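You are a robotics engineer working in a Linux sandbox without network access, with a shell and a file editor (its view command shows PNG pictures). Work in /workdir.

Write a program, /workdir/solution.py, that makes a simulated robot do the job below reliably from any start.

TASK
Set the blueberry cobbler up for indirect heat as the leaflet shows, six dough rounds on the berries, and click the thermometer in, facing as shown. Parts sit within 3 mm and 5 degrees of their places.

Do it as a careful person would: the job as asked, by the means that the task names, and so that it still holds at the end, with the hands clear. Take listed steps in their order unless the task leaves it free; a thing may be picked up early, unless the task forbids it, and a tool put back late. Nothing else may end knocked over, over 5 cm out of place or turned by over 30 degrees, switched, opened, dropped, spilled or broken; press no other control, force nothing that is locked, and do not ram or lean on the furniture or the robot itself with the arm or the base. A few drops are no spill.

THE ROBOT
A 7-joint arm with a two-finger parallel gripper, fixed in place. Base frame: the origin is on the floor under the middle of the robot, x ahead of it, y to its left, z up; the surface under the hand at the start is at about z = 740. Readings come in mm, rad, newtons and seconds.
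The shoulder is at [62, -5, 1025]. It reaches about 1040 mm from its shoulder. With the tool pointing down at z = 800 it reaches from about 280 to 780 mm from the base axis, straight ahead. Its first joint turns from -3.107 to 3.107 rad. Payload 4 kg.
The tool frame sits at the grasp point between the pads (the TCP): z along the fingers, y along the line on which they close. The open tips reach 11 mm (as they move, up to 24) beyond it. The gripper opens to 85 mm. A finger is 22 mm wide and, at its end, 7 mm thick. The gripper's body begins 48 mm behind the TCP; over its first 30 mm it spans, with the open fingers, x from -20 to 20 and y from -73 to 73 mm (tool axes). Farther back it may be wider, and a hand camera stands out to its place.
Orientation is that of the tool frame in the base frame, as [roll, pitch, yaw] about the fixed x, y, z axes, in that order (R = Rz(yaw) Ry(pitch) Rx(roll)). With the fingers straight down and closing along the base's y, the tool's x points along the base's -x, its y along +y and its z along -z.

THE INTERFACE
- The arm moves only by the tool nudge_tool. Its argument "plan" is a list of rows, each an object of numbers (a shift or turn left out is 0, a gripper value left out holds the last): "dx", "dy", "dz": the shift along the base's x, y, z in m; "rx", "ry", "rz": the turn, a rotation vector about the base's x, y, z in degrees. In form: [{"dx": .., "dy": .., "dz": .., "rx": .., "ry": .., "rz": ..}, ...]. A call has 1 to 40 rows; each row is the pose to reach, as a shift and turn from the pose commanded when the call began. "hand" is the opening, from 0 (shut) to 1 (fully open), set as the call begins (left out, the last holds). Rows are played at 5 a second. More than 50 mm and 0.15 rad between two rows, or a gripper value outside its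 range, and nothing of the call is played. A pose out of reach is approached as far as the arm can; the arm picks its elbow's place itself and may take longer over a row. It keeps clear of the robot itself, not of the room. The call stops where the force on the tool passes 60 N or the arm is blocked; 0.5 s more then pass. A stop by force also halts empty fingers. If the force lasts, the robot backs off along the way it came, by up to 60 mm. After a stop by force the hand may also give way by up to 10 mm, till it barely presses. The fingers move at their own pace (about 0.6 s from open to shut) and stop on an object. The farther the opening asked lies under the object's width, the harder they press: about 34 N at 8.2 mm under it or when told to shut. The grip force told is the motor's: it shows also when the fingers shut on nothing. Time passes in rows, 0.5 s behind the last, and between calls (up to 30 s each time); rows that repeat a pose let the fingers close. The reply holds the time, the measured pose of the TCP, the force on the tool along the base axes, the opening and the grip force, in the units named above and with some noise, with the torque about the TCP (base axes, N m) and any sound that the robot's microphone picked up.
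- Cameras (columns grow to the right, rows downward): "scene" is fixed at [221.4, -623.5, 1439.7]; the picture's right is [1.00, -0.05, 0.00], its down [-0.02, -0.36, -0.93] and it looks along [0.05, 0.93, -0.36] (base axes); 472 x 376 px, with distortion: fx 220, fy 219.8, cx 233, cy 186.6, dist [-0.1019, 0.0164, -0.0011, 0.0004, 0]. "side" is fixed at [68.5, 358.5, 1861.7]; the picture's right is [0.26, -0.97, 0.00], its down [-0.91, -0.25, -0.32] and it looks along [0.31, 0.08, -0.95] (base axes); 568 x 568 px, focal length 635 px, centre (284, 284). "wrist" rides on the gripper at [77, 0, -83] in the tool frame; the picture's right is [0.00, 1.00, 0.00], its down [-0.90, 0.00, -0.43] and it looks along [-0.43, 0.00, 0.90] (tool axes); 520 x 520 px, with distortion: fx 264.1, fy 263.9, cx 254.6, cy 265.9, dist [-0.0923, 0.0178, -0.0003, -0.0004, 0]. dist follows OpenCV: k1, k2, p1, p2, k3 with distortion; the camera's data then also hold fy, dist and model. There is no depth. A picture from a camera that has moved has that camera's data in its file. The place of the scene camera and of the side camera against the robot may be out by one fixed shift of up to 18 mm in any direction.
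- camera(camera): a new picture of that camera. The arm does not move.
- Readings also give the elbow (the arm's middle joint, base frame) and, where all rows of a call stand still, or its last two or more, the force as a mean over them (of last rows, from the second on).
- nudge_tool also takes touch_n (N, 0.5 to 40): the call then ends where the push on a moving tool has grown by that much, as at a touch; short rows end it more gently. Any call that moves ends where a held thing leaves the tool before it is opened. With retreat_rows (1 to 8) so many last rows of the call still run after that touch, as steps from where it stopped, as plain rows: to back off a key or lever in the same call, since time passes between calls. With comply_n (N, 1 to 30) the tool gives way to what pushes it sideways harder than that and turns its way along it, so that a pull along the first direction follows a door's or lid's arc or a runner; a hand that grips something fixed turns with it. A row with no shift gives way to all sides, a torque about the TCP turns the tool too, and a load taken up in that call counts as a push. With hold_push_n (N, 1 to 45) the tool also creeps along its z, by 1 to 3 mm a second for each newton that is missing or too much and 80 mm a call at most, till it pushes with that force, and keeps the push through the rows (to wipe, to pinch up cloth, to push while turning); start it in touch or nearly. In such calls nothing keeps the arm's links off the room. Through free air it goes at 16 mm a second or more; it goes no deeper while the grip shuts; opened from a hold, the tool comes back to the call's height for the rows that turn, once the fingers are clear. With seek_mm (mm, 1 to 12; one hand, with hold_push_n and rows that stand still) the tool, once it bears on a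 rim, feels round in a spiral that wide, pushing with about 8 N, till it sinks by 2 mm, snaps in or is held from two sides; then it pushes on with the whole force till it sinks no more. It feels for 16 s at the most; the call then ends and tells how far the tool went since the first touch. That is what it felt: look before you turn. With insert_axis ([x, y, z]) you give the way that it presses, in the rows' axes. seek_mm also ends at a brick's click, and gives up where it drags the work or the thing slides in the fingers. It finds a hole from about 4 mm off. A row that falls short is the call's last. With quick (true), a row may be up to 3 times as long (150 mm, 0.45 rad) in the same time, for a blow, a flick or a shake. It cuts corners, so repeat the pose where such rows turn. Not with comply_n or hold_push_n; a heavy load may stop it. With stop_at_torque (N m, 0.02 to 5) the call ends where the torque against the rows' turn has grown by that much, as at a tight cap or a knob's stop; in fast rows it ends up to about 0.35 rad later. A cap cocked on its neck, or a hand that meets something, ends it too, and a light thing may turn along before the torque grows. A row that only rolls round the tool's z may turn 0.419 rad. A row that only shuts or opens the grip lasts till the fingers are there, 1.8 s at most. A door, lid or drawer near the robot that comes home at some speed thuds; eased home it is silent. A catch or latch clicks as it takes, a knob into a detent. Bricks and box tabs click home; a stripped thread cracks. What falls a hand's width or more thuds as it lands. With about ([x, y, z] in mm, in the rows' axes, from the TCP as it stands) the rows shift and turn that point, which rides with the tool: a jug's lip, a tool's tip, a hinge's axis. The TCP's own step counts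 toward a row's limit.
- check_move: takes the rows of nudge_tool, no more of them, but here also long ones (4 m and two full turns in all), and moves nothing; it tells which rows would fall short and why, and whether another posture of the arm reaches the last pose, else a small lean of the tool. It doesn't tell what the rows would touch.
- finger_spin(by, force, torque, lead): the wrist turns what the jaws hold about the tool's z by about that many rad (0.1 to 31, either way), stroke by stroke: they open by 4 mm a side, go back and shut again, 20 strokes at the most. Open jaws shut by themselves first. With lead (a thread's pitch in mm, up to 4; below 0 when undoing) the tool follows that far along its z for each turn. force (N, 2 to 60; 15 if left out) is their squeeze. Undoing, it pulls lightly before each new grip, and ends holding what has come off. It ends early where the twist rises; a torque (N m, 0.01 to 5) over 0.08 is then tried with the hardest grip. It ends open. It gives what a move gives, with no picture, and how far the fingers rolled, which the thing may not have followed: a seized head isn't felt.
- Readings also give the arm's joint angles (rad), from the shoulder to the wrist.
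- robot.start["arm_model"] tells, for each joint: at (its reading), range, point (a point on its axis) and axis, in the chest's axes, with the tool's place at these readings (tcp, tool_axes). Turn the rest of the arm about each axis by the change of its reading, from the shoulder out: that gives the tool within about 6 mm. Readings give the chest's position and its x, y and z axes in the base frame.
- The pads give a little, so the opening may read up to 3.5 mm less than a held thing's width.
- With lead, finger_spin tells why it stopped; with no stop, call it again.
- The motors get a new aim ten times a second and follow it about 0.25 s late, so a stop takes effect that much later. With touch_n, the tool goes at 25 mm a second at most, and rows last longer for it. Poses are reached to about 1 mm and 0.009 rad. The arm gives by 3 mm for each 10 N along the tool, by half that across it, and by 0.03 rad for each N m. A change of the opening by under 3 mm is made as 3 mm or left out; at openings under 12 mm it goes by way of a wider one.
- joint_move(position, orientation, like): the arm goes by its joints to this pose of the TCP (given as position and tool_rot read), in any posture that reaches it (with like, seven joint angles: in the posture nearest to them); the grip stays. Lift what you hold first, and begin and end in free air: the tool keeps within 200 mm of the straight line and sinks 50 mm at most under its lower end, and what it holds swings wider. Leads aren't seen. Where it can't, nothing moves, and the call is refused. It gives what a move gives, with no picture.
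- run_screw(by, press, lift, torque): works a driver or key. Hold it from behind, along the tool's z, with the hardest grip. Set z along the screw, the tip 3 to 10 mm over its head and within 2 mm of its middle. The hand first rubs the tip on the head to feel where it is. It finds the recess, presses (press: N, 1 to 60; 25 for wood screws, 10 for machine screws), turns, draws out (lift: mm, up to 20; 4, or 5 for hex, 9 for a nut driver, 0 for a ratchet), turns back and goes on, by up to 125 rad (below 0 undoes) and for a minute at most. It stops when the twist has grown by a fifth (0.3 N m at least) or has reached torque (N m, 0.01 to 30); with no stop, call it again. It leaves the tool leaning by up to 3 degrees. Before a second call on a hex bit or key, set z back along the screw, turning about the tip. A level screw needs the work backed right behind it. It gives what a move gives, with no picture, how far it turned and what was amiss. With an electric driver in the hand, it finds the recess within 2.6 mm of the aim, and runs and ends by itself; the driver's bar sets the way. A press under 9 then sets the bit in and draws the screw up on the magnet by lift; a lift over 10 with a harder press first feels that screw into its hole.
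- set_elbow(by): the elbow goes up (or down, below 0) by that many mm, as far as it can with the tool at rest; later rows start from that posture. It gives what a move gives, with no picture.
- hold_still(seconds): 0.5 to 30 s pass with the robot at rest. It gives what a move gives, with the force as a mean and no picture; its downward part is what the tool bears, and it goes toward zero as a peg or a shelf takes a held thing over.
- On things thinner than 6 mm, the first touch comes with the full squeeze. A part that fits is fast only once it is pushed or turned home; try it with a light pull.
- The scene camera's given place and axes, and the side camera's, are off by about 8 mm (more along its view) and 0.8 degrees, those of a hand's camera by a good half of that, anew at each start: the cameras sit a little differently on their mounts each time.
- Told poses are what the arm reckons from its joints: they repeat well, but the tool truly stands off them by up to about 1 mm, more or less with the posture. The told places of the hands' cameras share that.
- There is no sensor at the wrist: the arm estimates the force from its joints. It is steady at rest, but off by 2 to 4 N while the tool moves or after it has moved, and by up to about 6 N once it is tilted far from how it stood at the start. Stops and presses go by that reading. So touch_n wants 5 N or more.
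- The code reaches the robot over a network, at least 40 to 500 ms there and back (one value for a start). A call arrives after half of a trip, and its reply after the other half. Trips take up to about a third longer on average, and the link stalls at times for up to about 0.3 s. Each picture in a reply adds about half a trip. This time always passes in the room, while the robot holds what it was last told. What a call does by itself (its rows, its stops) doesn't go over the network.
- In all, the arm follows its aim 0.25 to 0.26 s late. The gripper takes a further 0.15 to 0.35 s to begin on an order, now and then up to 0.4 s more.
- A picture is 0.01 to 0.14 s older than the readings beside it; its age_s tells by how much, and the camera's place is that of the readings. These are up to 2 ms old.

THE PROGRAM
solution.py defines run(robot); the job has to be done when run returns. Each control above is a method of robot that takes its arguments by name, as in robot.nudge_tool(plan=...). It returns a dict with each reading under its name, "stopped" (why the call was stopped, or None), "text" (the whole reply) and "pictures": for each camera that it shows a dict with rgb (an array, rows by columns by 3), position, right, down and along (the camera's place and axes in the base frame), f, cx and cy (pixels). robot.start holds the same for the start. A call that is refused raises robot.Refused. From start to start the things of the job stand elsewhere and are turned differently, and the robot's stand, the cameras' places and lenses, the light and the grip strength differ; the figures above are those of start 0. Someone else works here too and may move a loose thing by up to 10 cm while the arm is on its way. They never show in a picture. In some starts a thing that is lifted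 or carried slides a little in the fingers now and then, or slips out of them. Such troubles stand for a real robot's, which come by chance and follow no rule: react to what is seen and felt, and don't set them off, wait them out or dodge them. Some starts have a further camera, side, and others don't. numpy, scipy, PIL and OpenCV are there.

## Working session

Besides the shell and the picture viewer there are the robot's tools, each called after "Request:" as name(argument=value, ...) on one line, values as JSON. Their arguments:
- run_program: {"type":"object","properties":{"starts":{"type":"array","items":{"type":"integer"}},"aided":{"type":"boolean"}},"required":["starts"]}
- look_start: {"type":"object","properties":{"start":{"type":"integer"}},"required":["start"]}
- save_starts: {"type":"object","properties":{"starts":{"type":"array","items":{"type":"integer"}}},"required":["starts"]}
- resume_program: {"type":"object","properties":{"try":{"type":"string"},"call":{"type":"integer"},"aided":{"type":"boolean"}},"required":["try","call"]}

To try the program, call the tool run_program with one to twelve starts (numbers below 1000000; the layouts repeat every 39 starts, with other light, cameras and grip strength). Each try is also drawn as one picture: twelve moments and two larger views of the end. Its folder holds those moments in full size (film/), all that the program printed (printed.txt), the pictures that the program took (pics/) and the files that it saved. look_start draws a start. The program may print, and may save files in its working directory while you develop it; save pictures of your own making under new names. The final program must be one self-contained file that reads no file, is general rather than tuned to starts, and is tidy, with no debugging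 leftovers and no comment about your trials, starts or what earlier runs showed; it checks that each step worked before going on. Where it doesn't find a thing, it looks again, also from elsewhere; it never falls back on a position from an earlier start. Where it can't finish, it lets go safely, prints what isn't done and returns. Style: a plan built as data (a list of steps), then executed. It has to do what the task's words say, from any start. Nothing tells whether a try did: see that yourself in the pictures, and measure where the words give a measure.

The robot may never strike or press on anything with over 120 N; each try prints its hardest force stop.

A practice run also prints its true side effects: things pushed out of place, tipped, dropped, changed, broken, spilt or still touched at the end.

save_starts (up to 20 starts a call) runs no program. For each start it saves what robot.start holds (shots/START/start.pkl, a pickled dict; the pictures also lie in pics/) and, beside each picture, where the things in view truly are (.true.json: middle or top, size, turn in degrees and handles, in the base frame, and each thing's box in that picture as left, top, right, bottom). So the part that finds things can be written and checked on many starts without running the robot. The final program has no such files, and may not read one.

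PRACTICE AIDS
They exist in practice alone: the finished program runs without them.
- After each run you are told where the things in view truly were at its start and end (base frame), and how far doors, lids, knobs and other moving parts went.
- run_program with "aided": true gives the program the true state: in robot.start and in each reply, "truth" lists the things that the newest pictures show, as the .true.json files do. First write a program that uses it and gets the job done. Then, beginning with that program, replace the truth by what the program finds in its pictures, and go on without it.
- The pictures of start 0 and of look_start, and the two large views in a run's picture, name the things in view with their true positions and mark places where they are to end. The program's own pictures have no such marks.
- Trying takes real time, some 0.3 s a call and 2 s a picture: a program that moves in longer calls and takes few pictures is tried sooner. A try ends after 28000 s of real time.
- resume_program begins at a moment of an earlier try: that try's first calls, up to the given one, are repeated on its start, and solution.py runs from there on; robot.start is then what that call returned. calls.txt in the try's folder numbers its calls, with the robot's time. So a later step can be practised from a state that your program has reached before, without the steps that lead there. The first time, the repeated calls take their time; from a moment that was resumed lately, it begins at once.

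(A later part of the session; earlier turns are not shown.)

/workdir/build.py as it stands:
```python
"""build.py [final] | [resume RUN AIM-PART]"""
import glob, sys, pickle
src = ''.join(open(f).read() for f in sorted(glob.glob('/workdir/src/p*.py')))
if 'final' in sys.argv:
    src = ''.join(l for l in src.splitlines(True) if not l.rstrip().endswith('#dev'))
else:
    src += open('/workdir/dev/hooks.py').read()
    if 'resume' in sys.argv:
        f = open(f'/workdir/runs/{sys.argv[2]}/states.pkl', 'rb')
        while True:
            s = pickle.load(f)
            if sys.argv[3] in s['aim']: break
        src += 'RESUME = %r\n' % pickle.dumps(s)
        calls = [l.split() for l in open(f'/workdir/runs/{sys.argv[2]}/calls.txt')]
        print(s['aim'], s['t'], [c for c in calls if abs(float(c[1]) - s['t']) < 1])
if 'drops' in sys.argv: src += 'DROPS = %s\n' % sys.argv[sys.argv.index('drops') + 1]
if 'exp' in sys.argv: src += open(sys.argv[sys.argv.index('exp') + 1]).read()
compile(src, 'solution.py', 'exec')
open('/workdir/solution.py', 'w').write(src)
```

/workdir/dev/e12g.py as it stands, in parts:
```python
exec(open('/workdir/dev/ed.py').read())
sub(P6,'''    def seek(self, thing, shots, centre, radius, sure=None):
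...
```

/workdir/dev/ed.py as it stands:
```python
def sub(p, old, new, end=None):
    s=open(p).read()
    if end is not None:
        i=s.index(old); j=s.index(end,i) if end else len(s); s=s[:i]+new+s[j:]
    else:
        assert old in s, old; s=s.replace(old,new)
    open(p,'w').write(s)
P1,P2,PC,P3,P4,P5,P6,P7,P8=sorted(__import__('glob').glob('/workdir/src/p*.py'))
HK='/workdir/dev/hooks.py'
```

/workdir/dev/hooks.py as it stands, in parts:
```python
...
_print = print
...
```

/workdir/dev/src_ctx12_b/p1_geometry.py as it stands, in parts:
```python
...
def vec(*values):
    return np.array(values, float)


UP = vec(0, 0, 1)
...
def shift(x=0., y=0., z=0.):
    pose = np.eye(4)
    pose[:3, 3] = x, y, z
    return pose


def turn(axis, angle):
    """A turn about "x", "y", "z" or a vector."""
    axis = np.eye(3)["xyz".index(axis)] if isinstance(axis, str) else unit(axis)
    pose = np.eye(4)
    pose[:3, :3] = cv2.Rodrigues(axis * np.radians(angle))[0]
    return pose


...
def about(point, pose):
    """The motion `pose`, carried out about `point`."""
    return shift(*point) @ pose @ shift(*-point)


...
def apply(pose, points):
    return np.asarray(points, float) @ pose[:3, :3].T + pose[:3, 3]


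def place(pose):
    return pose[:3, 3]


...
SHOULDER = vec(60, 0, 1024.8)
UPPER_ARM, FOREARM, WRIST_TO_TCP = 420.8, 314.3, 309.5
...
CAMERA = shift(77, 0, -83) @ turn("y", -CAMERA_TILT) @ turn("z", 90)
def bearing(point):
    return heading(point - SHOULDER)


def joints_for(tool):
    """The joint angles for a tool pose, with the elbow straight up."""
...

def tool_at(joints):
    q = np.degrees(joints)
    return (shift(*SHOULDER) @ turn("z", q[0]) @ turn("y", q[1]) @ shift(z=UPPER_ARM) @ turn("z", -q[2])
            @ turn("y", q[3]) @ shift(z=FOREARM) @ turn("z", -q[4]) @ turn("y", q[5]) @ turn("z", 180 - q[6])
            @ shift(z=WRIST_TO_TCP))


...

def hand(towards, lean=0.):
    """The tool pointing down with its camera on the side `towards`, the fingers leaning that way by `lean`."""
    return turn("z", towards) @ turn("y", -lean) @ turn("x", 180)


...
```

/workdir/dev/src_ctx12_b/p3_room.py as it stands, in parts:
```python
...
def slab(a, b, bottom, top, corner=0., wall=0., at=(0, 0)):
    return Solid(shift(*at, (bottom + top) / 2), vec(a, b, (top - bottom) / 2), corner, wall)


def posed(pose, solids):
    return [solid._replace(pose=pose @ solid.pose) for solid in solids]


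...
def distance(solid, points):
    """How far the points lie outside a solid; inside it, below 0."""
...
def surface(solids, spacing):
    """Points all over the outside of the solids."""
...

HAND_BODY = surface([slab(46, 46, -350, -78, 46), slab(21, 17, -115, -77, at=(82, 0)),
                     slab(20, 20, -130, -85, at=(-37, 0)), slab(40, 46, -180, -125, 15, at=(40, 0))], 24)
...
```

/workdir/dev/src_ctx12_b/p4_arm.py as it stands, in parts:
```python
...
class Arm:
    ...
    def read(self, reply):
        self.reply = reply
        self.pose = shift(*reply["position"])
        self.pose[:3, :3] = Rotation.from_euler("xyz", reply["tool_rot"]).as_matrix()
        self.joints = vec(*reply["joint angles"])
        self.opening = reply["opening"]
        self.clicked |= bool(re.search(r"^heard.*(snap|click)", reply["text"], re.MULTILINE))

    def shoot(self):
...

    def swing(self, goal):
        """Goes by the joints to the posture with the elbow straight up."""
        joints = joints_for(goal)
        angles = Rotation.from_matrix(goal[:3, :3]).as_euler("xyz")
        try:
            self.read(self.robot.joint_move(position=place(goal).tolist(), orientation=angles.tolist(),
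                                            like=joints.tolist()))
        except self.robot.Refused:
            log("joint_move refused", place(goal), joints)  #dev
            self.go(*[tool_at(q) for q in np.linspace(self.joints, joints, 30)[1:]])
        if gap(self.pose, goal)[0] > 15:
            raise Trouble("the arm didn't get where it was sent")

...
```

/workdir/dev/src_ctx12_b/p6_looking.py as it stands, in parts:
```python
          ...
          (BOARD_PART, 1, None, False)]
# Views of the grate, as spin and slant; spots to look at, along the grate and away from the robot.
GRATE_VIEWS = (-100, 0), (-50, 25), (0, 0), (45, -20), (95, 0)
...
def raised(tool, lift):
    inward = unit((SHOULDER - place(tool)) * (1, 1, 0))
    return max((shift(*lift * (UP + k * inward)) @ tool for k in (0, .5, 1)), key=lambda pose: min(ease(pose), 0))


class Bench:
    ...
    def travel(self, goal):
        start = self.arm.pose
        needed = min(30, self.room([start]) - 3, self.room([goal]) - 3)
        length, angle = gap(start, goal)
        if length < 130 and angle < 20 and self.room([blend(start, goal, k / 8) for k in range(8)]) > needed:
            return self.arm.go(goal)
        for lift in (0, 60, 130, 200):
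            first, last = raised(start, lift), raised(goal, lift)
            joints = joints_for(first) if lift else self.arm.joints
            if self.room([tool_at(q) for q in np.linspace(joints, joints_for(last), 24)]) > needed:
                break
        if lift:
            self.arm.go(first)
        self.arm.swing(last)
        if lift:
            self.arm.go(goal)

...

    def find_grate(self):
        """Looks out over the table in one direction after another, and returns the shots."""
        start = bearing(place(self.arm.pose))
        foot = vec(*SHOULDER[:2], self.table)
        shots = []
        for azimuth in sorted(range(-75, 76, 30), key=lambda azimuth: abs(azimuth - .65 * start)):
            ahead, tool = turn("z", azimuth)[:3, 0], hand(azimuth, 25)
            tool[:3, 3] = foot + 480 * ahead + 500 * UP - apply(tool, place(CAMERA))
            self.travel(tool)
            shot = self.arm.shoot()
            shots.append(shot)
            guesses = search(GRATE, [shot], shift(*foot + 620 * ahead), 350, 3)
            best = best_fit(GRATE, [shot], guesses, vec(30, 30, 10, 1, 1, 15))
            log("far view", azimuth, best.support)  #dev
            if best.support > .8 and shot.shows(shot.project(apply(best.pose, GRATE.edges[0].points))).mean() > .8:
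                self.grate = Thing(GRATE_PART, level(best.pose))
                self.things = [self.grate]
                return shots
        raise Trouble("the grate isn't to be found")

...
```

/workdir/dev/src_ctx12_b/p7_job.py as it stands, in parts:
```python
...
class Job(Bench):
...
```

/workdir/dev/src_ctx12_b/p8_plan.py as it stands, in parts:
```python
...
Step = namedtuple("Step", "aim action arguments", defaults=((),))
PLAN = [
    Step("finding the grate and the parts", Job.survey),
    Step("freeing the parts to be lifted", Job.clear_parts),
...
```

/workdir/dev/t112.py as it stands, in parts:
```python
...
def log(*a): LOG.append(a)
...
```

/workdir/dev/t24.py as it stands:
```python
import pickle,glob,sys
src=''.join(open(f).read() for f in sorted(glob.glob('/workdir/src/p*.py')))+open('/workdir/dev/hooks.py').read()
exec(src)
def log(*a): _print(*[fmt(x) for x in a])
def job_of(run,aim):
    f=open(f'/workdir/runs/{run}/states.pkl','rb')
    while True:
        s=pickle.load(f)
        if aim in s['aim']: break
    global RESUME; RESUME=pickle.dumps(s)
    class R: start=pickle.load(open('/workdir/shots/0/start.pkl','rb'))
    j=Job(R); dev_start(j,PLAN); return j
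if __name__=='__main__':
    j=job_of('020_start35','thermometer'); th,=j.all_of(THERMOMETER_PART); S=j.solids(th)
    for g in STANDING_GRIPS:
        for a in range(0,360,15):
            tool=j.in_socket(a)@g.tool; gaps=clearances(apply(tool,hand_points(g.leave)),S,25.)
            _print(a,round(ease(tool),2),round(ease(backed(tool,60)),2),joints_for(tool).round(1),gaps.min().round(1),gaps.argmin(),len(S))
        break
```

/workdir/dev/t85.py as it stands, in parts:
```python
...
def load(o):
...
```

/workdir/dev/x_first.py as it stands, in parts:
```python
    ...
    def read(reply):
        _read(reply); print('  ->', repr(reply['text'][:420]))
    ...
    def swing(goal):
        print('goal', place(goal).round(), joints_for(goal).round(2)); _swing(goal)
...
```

Request:
run_program(starts=[16], aided=true)

```text
start 16: the program ran to its end; ended at 82 s after 37 calls; force stops 0; side effects: none; picture: runs/070_start16/film.png
truly, at the start (base frame, mm): iron baking grate middle [709.0, -54.0, 757.0], turned -135.0 degrees; heat shield middle [933.0, 139.0, 750.0], turned -136.0 degrees; wire trivet middle [488.0, -369.0, 755.0], turned -95.0 degrees; blueberry dish middle [368.0, -149.0, 766.0], turned -126.0 degrees; dough round middle [647.0, 287.0, 750.0], turned -62.0 degrees; dough round middle [572.0, 149.0, 758.0], turned 51.0 degrees; dough round middle [526.0, 77.0, 758.0], turned -91.0 degrees; dough round middle [707.0, 179.0, 755.0], turned -134.0 degrees; dough round middle [632.0, 76.0, 758.0], turned -45.0 degrees; dough round middle [548.0, -16.0, 756.0], turned -125.0 degrees; grate thermometer middle [844.0, 354.0, 748.0], turned -126.0 degrees; floured board middle [607.0, 102.0, 744.0], turned -137.0 degrees
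truly, at the end (base frame, mm): iron baking grate middle [709.0, -54.0, 757.0], turned -135.0 degrees; heat shield middle [933.0, 139.0, 750.0], turned -136.0 degrees; wire trivet middle [488.0, -369.0, 755.0], turned -95.0 degrees; blueberry dish middle [368.0, -149.0, 766.0], turned -126.0 degrees; dough round middle [647.0, 287.0, 750.0], turned -62.0 degrees; dough round middle [572.0, 149.0, 758.0], turned 51.0 degrees; dough round middle [526.0, 77.0, 758.0], turned -91.0 degrees; dough round middle [707.0, 179.0, 755.0], turned -134.0 degrees; dough round middle [632.0, 76.0, 758.0], turned -45.0 degrees; dough round middle [548.0, -16.0, 756.0], turned -125.0 degrees; grate thermometer middle [844.0, 354.0, 748.0], turned -126.0 degrees
.7, -3.0, 1446.0]']
nudge -0.1 [98, 17] ['joint angles: [-0.895, -0.106, 0.143, 2.103, 0.017, 1.101, -0.014]', 'elbow: [28.8, 29.8, 1443.0]', "joints allow a turn about the tool's z of: [3.142, -3.142]"]
nudge -0.2 [57, -19] ['joint angles: [-1.007, -0.204, 0.037, 2.103, 0.009, 1.197, -0.014]', 'elbow: [10.0, 68.9, 1437.1]', "joints allow a turn about the tool's z of: [4.363, -0.349]"]
nudge -0.3 [25, -22] ['joint angles: [-1.286, -0.3, -0.152, 2.096, -0.051, 1.302, 0.106]', 'elbow: [19.0, 119.1, 1426.1]', "joints allow a turn about the tool's z of: [4.363, 0.0]"]
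nudge -0.4 [14, 0] ['joint angles: [-1.459, -0.412, -0.22, 2.094, -0.093, 1.412, 0.213]', 'elbow: [35.9, 167.9, 1410.0]', "joints allow a turn about the tool's z of: [4.538, 0.0]"]
jm [0.0, 0.1, 0.0, 1.7] [142, 72] [142, 75] ['joint angles: [-0.051, 0.105, -0.056, 1.693, 0.009, 1.307, -0.01]', 'elbow: [103.8, -8.1, 1443.2]']
jm [1.1, 0.0, 0.0, 1.7] [105, 26] [107, 28] ['joint angles: [0.642, 0.012, -0.456, 1.689, 0.003, 1.398, 0.0]', 'elbow: [65.1, -3.0, 1446.0]']
jm [1.2, 0.0, 0.0, 1.7] [93, 19] [95, 21] ['joint angles: [0.693, 0.014, -0.508, 1.688, 0.007, 1.398, 0.0]', 'elbow: [65.9, -3.1, 1446.0]']
jm [1.3, 0.0, 0.0, 1.7] [77, 12] [80, 14] ['joint angles: [0.744, 0.016, -0.559, 1.688, 0.01, 1.398, -0.007]', 'elbow: [67.1, -2.1, 1445.8]']
jm [1.4, 0.0, 0.0, 1.7] [61, 6] [64, 8] ['joint angles: [0.796, 0.021, -0.613, 1.684, 0.017, 1.4, -0.014]', 'elbow: [67.9, -1.1, 1446.0]']
jm [0.9, 0.0, 0.0, 1.7] [125, 39] [127, 40] ['joint angles: [0.532, 0.01, -0.363, 1.691, 0.002, 1.4, 0.002]', 'elbow: [65.2, -4.0, 1446.0]']
nudge 1.2 [95, 21] ['joint angles: [0.686, 0.017, -0.518, 1.684, 0.012, 1.401, -0.002]', 'elbow: [67.0, -2.0, 1446.0]', "joints allow a turn about the tool's z of: [2.967, -2.967]"]
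nudge 1.3 [81, 15] ['joint angles: [0.733, 0.017, -0.565, 1.686, 0.009, 1.4, -0.002]', 'elbow: [67.0, -2.0, 1446.0]', "joints allow a turn about the tool's z of: [2.967, -2.967]"]
nudge 1.4 [65, 8] ['joint angles: [0.784, 0.019, -0.618, 1.684, 0.01, 1.4, -0.003]', 'elbow: [68.0, -2.0, 1445.9]', "joints allow a turn about the tool's z of: [2.967, -2.967]"]
nudge 1.5 [49, 2] ['joint angles: [0.834, 0.019, -0.668, 1.684, 0.012, 1.4, -0.005]', 'elbow: [68.0, -1.0, 1445.9]', "joints allow a turn about the tool's z of: [2.967, -2.967]"]
nudge 1.6 [30, -4] ['joint angles: [0.888, 0.026, -0.721, 1.679, 0.019, 1.4, -0.014]', 'elbow: [70.1, 1.0, 1446.0]', "joints allow a turn about the tool's z of: [2.967, -2.967]"]
```

```bash
cd /workdir; cut -c1-260 runs/070_start16/printed.txt | head -24
```

```text
jm [-1.05, 0.0, 0.0, 2.1] [142, 56] [142, 56] ['joint angles: [-1.154, 0.0, -0.098, 2.1, -0.002, 1.0, 0.007]', 'elbow: [55.2, -2.1, 1446.1]']
jm [-1.05, -0.1, 0.0, 2.1] [100, 17] [101, 16] ['joint angles: [-1.155, -0.099, -0.087, 2.1, -0.01, 1.098, 0.026]', 'elbow: [38.2, 36.9, 1442.9]']
jm [-1.05, -0.15, 0.0, 2.1] [79, -1] [78, -2] ['joint angles: [-1.058, -0.152, 0.0, 2.1, 0.0, 1.15, 0.009]', 'elbow: [23.9, 52.9, 1441.1]']
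jm [-1.05, -0.2, 0.0, 2.1] [59, -19] [57, -20] ['joint angles: [-1.056, -0.204, 0.0, 2.101, 0.0, 1.201, 0.009]', 'elbow: [13.0, 70.8, 1437.1]']
refused it found no way there; nothing moved
jm [-1.05, -0.25, 0.0, 2.1] [38, -31] [57, -20] ['joint angles: [-1.056, -0.204, 0.0, 2.101, 0.0, 1.201, 0.009]', 'elbow: [13.0, 70.8, 1437.1]']
refused it found no way there; nothing moved
jm [-1.05, -0.3, 0.0, 2.1] [18, -31] [57, -20] ['joint angles: [-1.056, -0.204, 0.0, 2.101, 0.0, 1.201, 0.009]', 'elbow: [13.0, 70.8, 1437.1]']
jm [-1.4, 0.0, 0.0, 2.1] [142, 56] [141, 55] ['joint angles: [-1.204, -0.003, 0.197, 2.103, 0.005, 1.004, -0.003]', 'elbow: [55.0, -2.1, 1446.1]']
jm [-1.4, -0.1, 0.0, 2.1] [103, 16] [101, 15] ['joint angles: [-1.37, -0.103, 0.037, 2.103, 0.0, 1.098, 0.005]', 'elbow: [45.8, 41.2, 1442.9]']
jm [-1.4, -0.15, 0.0, 2.1] [84, -2] [85, -1] ['joint angles: [-1.435, -0.15, -0.021, 2.1, -0.007, 1.148, 0.016]', 'elbow: [46.1, 60.8, 1441.0]']
jm [-1.4, -0.2, 0.0, 2.1] [66, -15] [66, -14] ['joint angles: [-1.431, -0.202, -0.016, 2.101, -0.009, 1.199, 0.017]', 'elbow: [43.0, 83.0, 1437.0]']
jm [-1.4, -0.25, 0.0, 2.1] [49, -18] [46, -21] ['joint angles: [-1.354, -0.251, 0.042, 2.1, 0.007, 1.25, -0.007]', 'elbow: [31.8, 101.0, 1432.0]']
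jm [-1.4, -0.3, 0.0, 2.1] [33, -16] [28, -18] ['joint angles: [-1.353, -0.302, 0.04, 2.103, 0.009, 1.299, -0.01]', 'elbow: [28.1, 120.8, 1427.0]']
jm [-0.7, 0.0, 0.0, 2.1] [142, 56] [142, 56] ['joint angles: [-0.761, 0.0, -0.061, 2.1, 0.003, 1.0, 0.0]', 'elbow: [56.0, -4.0, 1445.9]']
jm [-0.7, -0.1, 0.0, 2.1] [103, 24] [101, 22] ['joint angles: [-0.763, -0.103, -0.054, 2.101, -0.005, 1.098, 0.01]', 'elbow: [24.9, 26.0, 1442.9]']
jm [-0.7, -0.15, 0.0, 2.1] [85, 10] [84, 10] ['joint angles: [-0.672, -0.154, 0.026, 2.105, 0.007, 1.147, -0.005]', 'elbow: [6.0, 36.2, 1441.0]']
jm [-0.7, -0.2, 0.0, 2.1] [67, -3] [67, -2] ['joint angles: [-0.672, -0.204, 0.026, 2.103, 0.009, 1.197, -0.007]', 'elbow: [-10.0, 49.0, 1437.0]']
refused it found no way there; nothing moved
jm [-0.7, -0.25, 0.0, 2.1] [51, -15] [67, -2] ['joint angles: [-0.672, -0.204, 0.026, 2.103, 0.009, 1.197, -0.007]', 'elbow: [-10.0, 49.0, 1437.0]']
refused it found no way there; nothing moved
jm [-0.7, -0.3, 0.0, 2.1] [35, -21] [67, -2] ['joint angles: [-0.672, -0.204, 0.026, 2.103, 0.009, 1.197, -0.007]', 'elbow: [-10.0, 49.0, 1437.0]']
jm [-1.9, 0.0, 0.0, 2.1] [142, 56] [140, 54] ['joint angles: [-1.672, -0.005, 0.239, 2.107, -0.003, 0.998, 0.014]', 'elbow: [55.2, 1.1, 1446.1]']
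jm [-1.9, -0.25, 0.0, 2.1] [91, 19] [84, 15] ['joint angles: [-1.836, -0.258, 0.052, 2.105, 0.014, 1.246, -0.017]', 'elbow: [83.0, 105.0, 1431.9]']
```

```bash
cd /workdir; cp -r src dev/src_ctx13_a; cat > dev/e13a.py <<'E'
exec(open('/workdir/dev/ed.py').read())
sub(P1, '''def tool_at(joints):''', '''def elbow_at(joints):
    """The pose at the elbow, with z along the forearm."""
    q = np.degrees(joints)
    return (shift(*SHOULDER) @ turn("z", q[0]) @ turn("y", q[1]) @ shift(z=UPPER_ARM) @ turn("z", -q[2])
            @ turn("y", q[3]))


def tool_at(joints):
    q = np.degrees(joints)
    return (elbow_at(joints) @ shift(z=FOREARM) @ turn("z", -q[4]) @ turn("y", q[5]) @ turn("z", 180 - q[6])
            @ shift(z=WRIST_TO_TCP))


''', 'def hand(towards')
sub(P3, '''HAND_BODY = surface(''', '''# The robot's own mast, and the head that juts out from it just above the elbow.
MAST = [slab(25, 25, 0, 1570, 25, at=(-45, 190)),
        *posed(shift(-15, 0, 1508) @ turn("x", -90), [slab(63, 63, 110, 285, 63)])]
FOREARM_LINE, FOREARM_RADIUS = np.linspace(0 * UP, FOREARM * UP, 9), 50.


def mast_room(joints):
    forearm = apply(elbow_at(joints), FOREARM_LINE)
    return min(distance(solid, forearm).min() for solid in MAST) - FOREARM_RADIUS


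def ease(tool):
    """How far, in rad, the arm stays from the ends of its comfortable range at this pose. Below 0: out of reach."""
    q = joints_for(tool)
    by_mast = (mast_room(q) - 15) / 50 if q[0] > .7 or q[1] < 0 else np.inf
    return min(q[3] - .4, 2.45 - q[3], 2.0 - abs(q[4]), q[5] - .2, 1.98 - q[5], 2.8 - abs(q[6]), by_mast)


HAND_BODY = surface(''')
sub(P4, '''    def swing(self, goal):
        """Goes by the joints to the posture with the elbow straight up."""
        joints = joints_for(goal)
''', '''    def swing(self, goal, joints):
        """Goes by the joints to a pose, in this posture."""
''')
sub(P4, '''        self.opening = reply["opening"]
''', '''        self.opening = reply["opening"]
        dev_read(self)  #dev
''')
sub(P6, 'self.arm.swing(last)', 'self.arm.swing(last, joints_for(last))')
sub(P6, '''    def find_grate(self):''', '''    def leave_mast(self):
        """Where the arm stands close under the mast's head, turns it to the front before the elbow is raised."""
        for angle in range(0, 90, 5):
            joints = self.arm.joints - np.radians([angle, 0, 0, 0, 0, 0, 0])
            if mast_room(joints) > 45:
                break
        if angle:
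            self.arm.swing(about(SHOULDER, turn("z", -angle)) @ self.arm.pose, joints)

    def find_grate(self):''')
sub(P6, 'sorted(range(-75, 76, 30), key', 'sorted(AZIMUTHS, key')
sub(P6, '''# Views of the grate, as spin''', '''AZIMUTHS = -75, -45, -15, 15, 45, 62  # The directions to look for the grate in. Farther left is the mast.
# Views of the grate, as spin''')
sub(P8, '''    Step("finding the grate''', '''    Step("turning the arm away from its mast", Job.leave_mast),
    Step("finding the grate''')
open(HK,'a').write('''def dev_read(arm):
    odd = [l for l in arm.reply['text'].splitlines() if not re.match('time|posi|tool_rot|wrist_f|ft_t|opening|gripper_f|chest|joint|elbow|heard|stop', l)]
    m = mast_room(arm.joints)
    if odd or m < 12: log('    text', arm.reply['time_s'], odd, 'mast', m, np.round(arm.joints[:4], 2).tolist())
''')
E
python3 dev/e13a.py; python3 build.py; grep -n "ease(" src/p2*.py src/p5*.py | head; cat dev/t112.py; cat dev/lint.py | head -30
```

```text
import json,sys,os
sys.argv=sys.argv[:]; exec(open('/workdir/dev/t24.py').read().split("if __name__")[0])
def log(*a): LOG.append(a)
LOG=[]
def layout(i):
    T={}
    for f in glob.glob(f'/workdir/shots/{i}/**/*.true.json',recursive=True):
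        d=json.load(open(f)); d=d if isinstance(d,list) else d['things']
        for t in d: T[(t['name'],tuple(t['centre']))]=t
    class R: start=pickle.load(open(f'/workdir/shots/{i}/start.pkl','rb'))
    j=Job(R); T=list(T.values()); g=[t for t in T if 'baking' in t['name']][0]
    for key,part in (('baking',GRATE_PART),('leaflet',LEAFLET_PART),('shield',SHIELD_PART),('dish',DISH_PART),('trivet',TRIVET_PART),('round',ROUND_PART),('thermometer',THERMOMETER_PART),('block',BLOCK_PART),('floured',BOARD_PART)):
        for t in T:
            if key not in t['name'] or np.hypot(*(vec(*t['centre'])-g['centre'])[:2])>620: continue
            c=vec(*t['centre']); P=shift(*c[:2],740)@turn('z',t['yaw'])
            if key=='round': P[2,3]=c[2]
            if key=='thermometer':
                P=shift(*c)@turn('z',t['yaw']+90)@turn('y',90-t.get('tilt',90))@shift(-15.5)
                if t.get('tilt',90)>100 or t.get('tilt',90)<85: P=shift(z=1)@P
            if key=='leaflet':
                if np.hypot(*(c-g['centre'])[:2])>330: continue
                P=P@(turn('z',0) if P[:3,1]@(c-SHOULDER)>0 else turn('z',180))@shift(0,-67,2)
            j.things.append(Thing(part,P)); j.things[-1].home=P
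    j.grate=j.things[0]; j.fence_off(); return j
def fake_move(j,thing,grips,goals,limit=np.inf):
    H=[]; j.travel=lambda tool: H.append(np.linalg.norm(apply(tool,place(CAMERA))-thing.top())); j.arm.shoot=lambda: None; j.arm.opening=46
    for aside in ((-60,60) if thing.small else (0,)): j.view(thing.top(),190 if thing.small else 250,aside=aside)
    far=' FAR%.0f'%max(H) if max(H)>(210 if thing.small else 260) else ''
    return fake_move2(j,thing,grips,goals,limit)+far
def fake_move2(j,thing,grips,goals,limit=np.inf):
    grip,goal=j.choose(thing,grips,goals,limit); c=LOG[-1][-1]; lean=LOG[-1][-2]; n=len(LOG)
    j.arm.pose=shift(z=40+thing.droop)@thing.pose@grip.tool; j.arm.opening=np.mean(grip.reads); o=inverse(grip.tool); j.hold=Hold(thing,grip,o,o,np.eye(4))
    j.way_to(shift(z=20+thing.droop)@goal,j.hold,j.arm.pose); room=LOG[-1][-1]; J=len(LOG)-n-1; lean=str(lean)+('J%d'%LOG[-2][-1] if J else ''); thing.pose=goal; j.arm.pose=goal@grip.tool
    return f'{thing.name[:2]}{lean}:{c[1]:.1f}'+(f' room{room:.0f}' if room<10 else '') if c[1]>1.3 or J or room<10 or thing.part is THERMOMETER_PART else ''
def fake(j,out):
    def take(thing,shots,grips,goals):
        out.append('aside '+fake_move(j,thing,grips,goals)); thing.pose=level(thing.pose); thing.pose[2,3]=j.table+thing.part.levels[0]
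    j.take=take; j.put=j.locate=lambda x: None
_cl=clearances; VETO=[]
def clearances(points,solids,horizon=60.):
    r=_cl(points,solids,horizon)
    if horizon==5. and r.min()<=1.5: VETO.append(round(float(r.min()),1))
    return r
if __name__=='__main__':
  for i in map(int,sys.argv[1:]) if len(sys.argv)>1 else range(39):
    j=layout(i); out=[]; th=(j.all_of(THERMOMETER_PART) or [None])[0]
    fake(j,out)
    if len(j.things)!=14: out.append('n=%d'%len(j.things))
    try:
        if th: j.clear_parts()
        for step in PLAN[2:11]:
            part,spot=(ROUND_PART,step.arguments[0]) if step.action is Job.add_round else (step.arguments[0],(0,0)); L=[t for t in j.all_of(part) if t.spot is None]
            if not L: continue
            t=max(L,key=j.elbow_room); t.spot=spot; out.append(fake_move(j,t,part.grips,[j.places_of(t)[0]@s for s in t.spins()]))
        if th:
            goals=j.standing_goals()
            try: out.append(fake_move(j,th,STANDING_GRIPS,goals,3.5))
            except NoGrip: j.lay_aside(th,None); out.append(fake_move(j,th,STANDING_GRIPS,goals))
            e,g,ps=j.turn_to_front(th.pose); out.append('face %.2f %.0f gap %.0f'%(e,gap(ps[0],ps[-1])[1],clearances(swept([p@g.tool for p in ps],hand_points(34)),j.solids(th)).min()))
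    except Trouble as e: out.append('TROUBLE '+str(e))
    _print(i,' '.join(o for o in out if o),'VETO %s'%VETO if VETO else '',flush=True); VETO.clear()
import ast, re, collections
s=open('/workdir/solution.py').read(); t=ast.parse(s)
loads=collections.Counter()
for n in ast.walk(t):
    if isinstance(n,ast.Name) and isinstance(n.ctx,ast.Load): loads[n.id]+=1
    if isinstance(n,ast.Attribute) and isinstance(n.ctx,ast.Load): loads[n.attr]+=1
for n in ast.walk(t):
    if isinstance(n,(ast.FunctionDef,ast.ClassDef)) and not loads[n.name] and not n.name.startswith('__'): print('unused def',n.name)
    if isinstance(n,(ast.Import,ast.ImportFrom)):
        for a in n.names:
            if not loads[a.asname or a.name]: print('unused import',a.name)
    if isinstance(n,ast.Attribute) and isinstance(n.ctx,ast.Store) and not loads[n.attr]: print('unused attr',n.attr)
for n in t.body:
    if isinstance(n,ast.Assign):
        for x in ast.walk(n):
            if isinstance(x,ast.Name) and isinstance(x.ctx,ast.Store) and not loads[x.id]: print('unused global',x.id)
for f in ast.walk(t):
    if isinstance(f,ast.FunctionDef):
        L={x.id for x in ast.walk(f) if isinstance(x,ast.Name) and isinstance(x.ctx,ast.Load)}
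        S={x.id for x in ast.walk(f) if isinstance(x,ast.Name) and isinstance(x.ctx,ast.Store)}|{a.arg for a in f.args.args}
        for v in S-L-{'_','self'}: print('unused local',f.name,v)
import builtins
defined=set(dir(builtins))|{x.id for x in ast.walk(t) if isinstance(x,ast.Name) and isinstance(x.ctx,ast.Store)}|{a.arg for a in ast.walk(t) if isinstance(a,ast.arg)}|{n.name for n in ast.walk(t) if isinstance(n,(ast.FunctionDef,ast.ClassDef,ast.ExceptHandler))}|{a.asname or a.name for n in ast.walk(t) if isinstance(n,(ast.Import,ast.ImportFrom)) for a in n.names}
for n in ast.walk(t):
    if isinstance(n,ast.Name) and n.id not in defined: print('UNDEFINED',n.id,n.lineno)
for i,l in enumerate(s.splitlines(),1):
    if len(l)>120: print(i,len(l),l.strip()[:150])
    if re.search(r'\bdev|DEV|\blog\(',l): print('DEV',i,l)
```

Request:
save_starts(starts=[1000,1001,1002,1003,1004,1005,1006,1007,1008,1009,1010,1011,1012,1013,1014,1015,1016,1017,1018,1019])

```text
shots/1000: start.pkl, pics/000_scene.true.json, pics/000_wrist.true.json, pics/000_side.true.json
shots/1001: start.pkl, pics/000_scene.true.json, pics/000_wrist.true.json, pics/000_side.true.json
shots/1002: start.pkl, pics/000_scene.true.json, pics/000_wrist.true.json, pics/000_side.true.json
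shots/1003: start.pkl, pics/000_scene.true.json, pics/000_wrist.true.json, pics/000_side.true.json
shots/1004: start.pkl, pics/000_scene.true.json, pics/000_wrist.true.json, pics/000_side.true.json
shots/1005: start.pkl, pics/000_scene.true.json, pics/000_wrist.true.json, pics/000_side.true.json
shots/1006: start.pkl, pics/000_scene.true.json, pics/000_wrist.true.json, pics/000_side.true.json
shots/1007: start.pkl, pics/000_scene.true.json, pics/000_wrist.true.json, pics/000_side.true.json
shots/1008: start.pkl, pics/000_scene.true.json, pics/000_wrist.true.json, pics/000_side.true.json
shots/1009: start.pkl, pics/000_scene.true.json, pics/000_wrist.true.json, pics/000_side.true.json
shots/1010: start.pkl, pics/000_scene.true.json, pics/000_wrist.true.json, pics/000_side.true.json
shots/1011: start.pkl, pics/000_scene.true.json, pics/000_wrist.true.json, pics/000_side.true.json
shots/1012: start.pkl, pics/000_scene.true.json, pics/000_wrist.true.json, pics/000_side.true.json
shots/1013: start.pkl, pics/000_scene.true.json, pics/000_wrist.true.json, pics/000_side.true.json
shots/1014: start.pkl, pics/000_scene.true.json, pics/000_wrist.true.json, pics/000_side.true.json
shots/1015: start.pkl, pics/000_scene.true.json, pics/000_wrist.true.json, pics/000_side.true.json
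shots/1016: start.pkl, pics/000_scene.true.json, pics/000_wrist.true.json, pics/000_side.true.json
shots/1017: start.pkl, pics/000_scene.true.json, pics/000_wrist.true.json, pics/000_side.true.json
shots/1018: start.pkl, pics/000_scene.true.json, pics/000_wrist.true.json, pics/000_side.true.json
shots/1019: start.pkl, pics/000_scene.true.json, pics/000_wrist.true.json, pics/000_side.true.json
```

```bash
cd /workdir; sed -i 's/PLAN\[2:11\]/[s for s in PLAN if s.action in (Job.stack, Job.add_round)]/' dev/t112.py; head -12 dev/t24.py; nproc; cat > dev/t124.py <<'E'
exec(open('/workdir/dev/t24.py').read().split("if __name__")[0])
for n in list(range(39))+list(range(1000,1020)):
    s=pickle.load(open(f'/workdir/shots/{n}/start.pkl','rb')); q0=vec(*s['joint angles'])
    for angle in range(0,90,5):
        q=q0-np.radians([angle,0,0,0,0,0,0])
        if mast_room(q)>45: break
    p=apply(about(SHOULDER,turn('z',-angle)),s['position']); start=bearing(p)
    az=min(AZIMUTHS,key=lambda a:abs(a-.65*start)); tool=hand(az,25); tool[:3,3]=vec(60,0,740)+480*turn('z',az)[:3,0]+500*UP-apply(tool,place(CAMERA))
    g=[t for f in glob.glob(f'/workdir/shots/{n}/pics/*.true.json') for t in (lambda d: d if isinstance(d,list) else d['things'])(json.load(open(f))) if 'baking' in t['name']]
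    _print(n,q0[:4].round(2).tolist(),'room %.0f'%mast_room(q0),'turn',angle,'az',az,'path %.0f'%min(map(mast_room,np.linspace(q,joints_for(tool),20))),'grate', round(bearing(vec(*g[0]['centre']))) if g else None)
E
sed -i '1i import json' dev/t124.py; python3 dev/t124.py | awk '{print}' 
```

```text
import pickle,glob,sys
src=''.join(open(f).read() for f in sorted(glob.glob('/workdir/src/p*.py')))+open('/workdir/dev/hooks.py').read()
exec(src)
def log(*a): _print(*[fmt(x) for x in a])
def job_of(run,aim):
    f=open(f'/workdir/runs/{run}/states.pkl','rb')
    while True:
        s=pickle.load(f)
        if aim in s['aim']: break
    global RESUME; RESUME=pickle.dumps(s)
    class R: start=pickle.load(open('/workdir/shots/0/start.pkl','rb'))
    j=Job(R); dev_start(j,PLAN); return j
2
0 [0.44, 0.47, -0.28, 1.25] room 157 turn 0 az 15 path 65 grate 46
1 [1.56, 0.39, 0.0, 1.44] room 8 turn 20 az 45 path 36 grate 41
2 [1.68, 0.38, -0.01, 1.39] room -4 turn 30 az 45 path 38 grate 45
3 [0.1, 0.5, 0.71, 1.4] room 202 turn 0 az -15 path 66 grate -49
4 [1.19, 0.3, -0.01, 1.41] room 32 turn 10 az 45 path 41 grate 14
5 [1.09, 0.34, -0.13, 1.6] room 53 turn 0 az 45 path 39 grate 42
6 [0.04, 0.28, -0.57, 1.48] room 127 turn 0 az 15 path 65 grate -14
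7 [-0.3, 0.47, 0.51, 1.31] room 223 turn 0 az -15 path 66 grate -53
8 [1.38, 0.35, 0.0, 1.47] room 21 turn 15 az 45 path 38 grate 43
9 [2.17, -0.77, 1.41, 1.61] room 361 turn 0 az -15 path 61 grate 36
10 [1.04, 0.27, 0.0, 1.4] room 42 turn 5 az 45 path 43 grate 43
11 [-0.4, 0.28, 0.33, 1.62] room 158 turn 0 az -15 path 66 grate -40
12 [0.83, 0.3, -0.02, 1.64] room 67 turn 0 az 45 path 48 grate 40
13 [-1.26, 0.31, 0.02, 1.45] room 196 turn 0 az -45 path 67 grate -43
14 [2.32, -0.73, 1.5, 1.55] room 344 turn 0 az 15 path 65 grate -56
15 [-0.94, 0.29, 0.01, 1.55] room 180 turn 0 az -45 path 67 grate -49
16 [-0.86, 0.86, -1.66, 1.49] room 400 turn 0 az -15 path 66 grate -5
17 [0.33, 0.43, 0.85, 1.5] room 155 turn 0 az -15 path 66 grate -48
18 [0.91, 0.26, -0.03, 1.4] room 52 turn 0 az 45 path 45 grate 45
19 [2.22, -0.74, 1.38, 1.52] room 346 turn 0 az 15 path 65 grate 44
20 [-0.49, 0.52, -1.12, 1.49] room 256 turn 0 az 15 path 65 grate 13
21 [0.08, 0.53, 0.73, 1.45] room 214 turn 0 az -15 path 66 grate -2
22 [1.53, 0.4, -0.04, 1.55] room 13 turn 20 az 45 path 37 grate 46
23 [0.47, 0.48, -0.25, 1.34] room 159 turn 0 az 15 path 65 grate 45
24 [-1.22, 0.45, 0.0, 1.44] room 252 turn 0 az -45 path 67 grate -46
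25 [-0.98, 0.35, 0.01, 1.61] room 209 turn 0 az -45 path 67 grate -42
26 [-0.35, 0.46, 0.5, 1.23] room 222 turn 0 az -15 path 66 grate -42
27 [-0.45, 0.53, -1.09, 1.37] room 255 turn 0 az 15 path 65 grate 43
28 [-0.83, 0.26, -0.0, 1.52] room 168 turn 0 az -45 path 67 grate -47
29 [0.51, 0.22, -0.23, 1.53] room 75 turn 0 az 15 path 65 grate 44
30 [-1.31, 0.35, 0.03, 1.4] room 210 turn 0 az -45 path 67 grate -43
31 [-1.08, 0.3, 0.02, 1.52] room 189 turn 0 az -45 path 67 grate -49
32 [0.15, 0.42, 0.75, 1.53] room 169 turn 0 az -15 path 66 grate -46
33 [0.72, 0.29, -0.07, 1.62] room 74 turn 0 az 15 path 65 grate 45
34 [1.48, 0.36, 0.02, 1.52] room 12 turn 20 az 45 path 38 grate 41
35 [1.15, 0.34, -0.01, 1.41] room 46 turn 0 az 45 path 36 grate 44
36 [-0.57, 0.49, 0.22, 1.41] room 247 turn 0 az -15 path 66 grate -44
37 [2.25, -0.72, 1.5, 1.6] room 344 turn 0 az 15 path 65 grate -42
38 [-0.28, 0.35, -0.77, 1.64] room 174 turn 0 az 15 path 65 grate 46
1000 [-0.37, 0.47, 0.43, 1.31] room 226 turn 0 az -15 path 66 grate -42
1001 [0.07, 0.32, 0.74, 1.49] room 138 turn 0 az -15 path 66 grate -42
1002 [-0.23, 0.27, -0.8, 1.76] room 144 turn 0 az 15 path 65 grate 43
1003 [-0.29, 0.47, 0.52, 1.32] room 223 turn 0 az -15 path 66 grate -47
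1004 [1.42, 0.35, -0.01, 1.51] room 18 turn 15 az 45 path 36 grate 44
1005 [-1.21, 0.31, 0.02, 1.51] room 194 turn 0 az -45 path 67 grate -43
1006 [-1.08, 0.22, 0.06, 1.48] room 155 turn 0 az -45 path 67 grate -49
1007 [-0.0, 0.22, 0.42, 1.52] room 113 turn 0 az -15 path 66 grate -46
1008 [-0.58, 0.67, -1.14, 1.49] room 321 turn 0 az 15 path 65 grate 45
1009 [1.17, 0.34, -0.0, 1.61] room 43 turn 5 az 45 path 39 grate 41
1010 [-0.6, 0.41, -1.12, 1.51] room 217 turn 0 az 15 path 65 grate 44
1011 [-1.03, 0.33, 0.03, 1.67] room 199 turn 0 az -45 path 67 grate -44
1012 [-1.13, 0.33, 0.38, 1.39] room 200 turn 0 az -45 path 67 grate -42
1013 [0.98, 0.31, -0.01, 1.6] room 54 turn 0 az 45 path 42 grate 46
1014 [-0.25, 0.33, -0.72, 1.4] room 166 turn 0 az 15 path 65 grate 46
1015 [0.65, 0.38, -0.13, 1.42] room 108 turn 0 az 15 path 65 grate 41
1016 [1.67, 0.39, 0.0, 1.35] room -2 turn 25 az 45 path 35 grate 45
1017 [-0.27, 0.48, 0.5, 1.38] room 226 turn 0 az -15 path 66 grate -49
1018 [-0.07, 0.33, 0.62, 1.5] room 154 turn 0 az -15 path 66 grate 14
1019 [0.38, 0.25, -0.33, 1.69] room 94 turn 0 az 15 path 65 grate 42
```

```bash
cd /workdir; time (echo $(seq 0 38) $(seq 1000 1019) | xargs -n 8 -P 4 env OMP_NUM_THREADS=1 python3 dev/t112.py | sort -n > dev/o_new.txt); cut -c1-220 dev/o_new.txt
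```

```text
Still running in the background as job /tmp/bash_jobs.1000/2762bcdea30a (pid 14224).
```

```bash
cd /workdir; cat /tmp/bash_jobs.1000/2762bcdea30a/stderr; cut -c1-200 dev/o_new.txt
```

```text
real	12m41.093s
user	24m42.710s
sys	0m1.689s
0 n=13 th50:1.6 face 0.21 170 gap 20 
1 n=13 th50:1.7 face 0.25 100 gap 20 VETO [0.5, 1.4, 1.4, 0.6, 0.6]
2 n=12 aside th35J29:1.0 th50:1.6 face 0.26 80 gap 20 VETO [0.9, 0.9]
3 n=13 aside th65:0.8 aside th0:0.3 FAR233 th50:1.5 face 0.22 160 gap 20 VETO [0.2, 0.3, 0.9, 0.2, 0.3, 0.9]
4 n=12 th50:1.5 face 0.25 100 gap 20 
5 n=13 th50:1.6 face 0.26 90 gap 20 
6 n=13 aside th12:0.6 th50:1.6 face 0.26 90 gap 20 
7 n=13 th50:1.8 face 0.26 80 gap 20 
8 n=13 aside th0:0.4 th50:1.6 face 0.21 170 gap 20 VETO [0.5, 0.5]
9 n=11 th42:1.5 face 0.25 100 gap 20 
10 n=12 aside th0:0.5 th50:1.6 face 0.26 90 gap 20 
11 n=12 th42:1.4 face 0.26 90 gap 20 
12 aside th24:0.6 th50:1.6 face 0.23 150 gap 20 
13 n=11 th42:1.6 face 0.21 170 gap 20 
14 n=12 th50:1.5 face 0.26 80 gap 20 
15 n=13 th50:1.6 face 0.22 150 gap 20 
16 n=12 aside th55:0.8 th50:1.5 face 0.26 90 gap 20 
17 n=13 th42:1.3 face 0.26 80 gap 20 
18 n=12 aside th12:0.7 th50:1.6 face 0.21 180 gap 20 
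19 n=11 th42:1.4 face 0.26 90 gap 20 
20 n=13 th50:1.6 face 0.25 100 gap 20 
21 n=13 aside th35J20:0.8 th50:1.7 face 0.26 90 gap 20 
22 n=13 aside th0:0.4 th50:1.6 face 0.26 80 gap 20 VETO [0.9, 0.9, -0.4, 0.9, 0.9, -0.4, 0.9, 0.9, -0.4, 0.9, 0.9, -0.4, -1.0, 0.1, 0.9, 0.9, -0.4, -1.0, 0.9, -0.0, 0.9, 0.9, -0.4, -1.0, 0.9, 0.9, -0.
23 n=12 aside th0:0.3 th50:1.6 face 0.26 90 gap 20 VETO [1.5, 1.3, 1.5, 0.5, -0.2, 0.9, 0.3, -0.4, 1.3, 0.3, -0.4, 0.6, 1.3, 1.4, -0.0, -0.6, 0.4, 1.4, 1.4, 0.1, -0.6, 1.4, 1.3, 0.1, -0.6, 1.5, 1.3, 1
24 n=13 aside th0:0.4 th50:1.5 face 0.22 150 gap 20 
25 n=13  FAR233 th50:1.7 face 0.26 90 gap 20 
26 n=12 aside th45:0.9 th50:1.6 face 0.21 170 gap 20 
27 n=11 do35:1.4 FAR233 th50:1.4 face 0.26 90 gap 20 VETO [-0.6, 0.9, -0.6, 0.9, 1.1]
28 n=12 aside th45:1.1 th50:1.6 face 0.26 90 gap 20 
29 n=12 aside th12:0.4 th50:1.6 face 0.26 90 gap 20 VETO [0.7, 0.7, 0.4, 0.8, 0.7, 0.7, 0.4, 0.8]
30 n=11 th42:1.5 face 0.26 80 gap 20 
31 n=13 th50:1.7 face 0.26 80 gap 20 VETO [1.4, 1.4, 0.8, 0.8]
32 n=13 aside th12:0.8 th50:1.6 face 0.26 80 gap 20 VETO [1.3, 1.3, 1.3, 1.3]
33 n=13 aside th0:0.6 th50:1.6 face 0.22 160 gap 20 VETO [1.0, 1.3, 1.0, -0.2, -1.8, -2.6, 1.0, 1.3, -0.3, -1.2, -0.4, 0.6, 1.3, 1.3, 0.6, -0.3, 0.6, 1.0, 1.3, 1.0, -0.2, -1.8, 1.0, 1.3, -0.3, -1.2, -
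34 n=13 aside th45J57:1.2 th50:1.6 face 0.26 90 gap 20 
35 n=13 aside th0:0.4 th56:2.1 face 0.09 10 gap 17 VETO [1.4, 1.4, 0.8, 0.8, 1.5, 0.2, -0.4, 0.7, 1.3, 0.0, -0.6, 0.5, 1.3, 0.0, -0.6, 1.5, 0.5, -0.2, 0.9, 1.3, 0.3, -0.4, 0.6, 1.3, 0.3, -0.4, 0.6, 1.
36 aside th45J42:1.2 th50:1.5 face 0.21 170 gap 20 VETO [1.0]
37 n=12  FAR233 th50:1.5 face 0.21 170 gap 20 
38 n=11 aside th0:0.3 th50:1.5 face 0.22 160 gap 20 VETO [1.1, 1.1]
1000  FAR233 aside th0:0.5 th50:1.6 face 0.21 170 gap 20 
1001 n=12 aside th45:0.9 th50:1.6 face 0.21 170 gap 20 
1002 n=12 do35:1.4 FAR233 th50:1.7 face 0.26 90 gap 20 VETO [-0.6, 0.9, -0.6, 0.9, 1.1, 1.4, 1.4, 0.8, 0.8]
1003 n=13 aside th45:1.1 th50:1.6 face 0.26 90 gap 20 
1004 n=13 aside th12:0.4 th50:1.6 face 0.26 90 gap 20 VETO [0.7, 0.7, 0.4, 0.8, 0.7, 0.7, 0.4, 0.8]
1005 n=11 th42:1.5 face 0.26 80 gap 20 
1006 n=12 th50:1.7 face 0.26 80 gap 20 VETO [1.4, 1.4, 0.8, 0.8]
1007 n=12 aside th24J13:0.6 th50:1.6 face 0.26 80 gap 20 
1008 n=11 aside th0:0.4 th50:1.6 face 0.26 80 gap 20 
1009 n=13 aside th45J57:1.2 th50:1.6 face 0.26 90 gap 20 
1010 n=11 aside th0:0.3 th56:2.2 face 0.09 10 gap 17 
1011 n=13 aside th45J42:1.2 th50:1.5 face 0.21 170 gap 20 VETO [1.0, 1.0]
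1012 n=11  FAR233 th50:1.5 face 0.21 170 gap 20 
1013 n=13 aside th0:0.5 th50:1.6 face 0.22 160 gap 20 VETO [0.9, 0.9, -0.4, 0.9, 0.9, 0.9, 0.9, -0.4, -1.0, 0.9, -0.4, 0.9, 0.9, 0.9, -0.4, -1.0, 0.1, 1.3, 0.9, 0.9, -0.4, 0.9, 0.9, -0.4, 0.9, 0.9, 0.
1014 n=11 th50:1.6 face 0.21 170 gap 20 
1015 n=12 th50:1.7 face 0.25 100 gap 20 VETO [0.5, 1.4, 1.4, 0.6, 0.6]
1016 n=12 aside th35J29:1.0 th50:1.6 face 0.26 80 gap 20 VETO [0.9, 0.9]
1017 aside th65J70:0.7 th42:1.5 face 0.26 80 gap 20 
1018 n=11 th50:1.5 face 0.25 100 gap 20 
1019 n=12 th50:1.6 face 0.26 90 gap 20 
```

```bash
cd /workdir; python3 build.py
```

```text
(no output)
```

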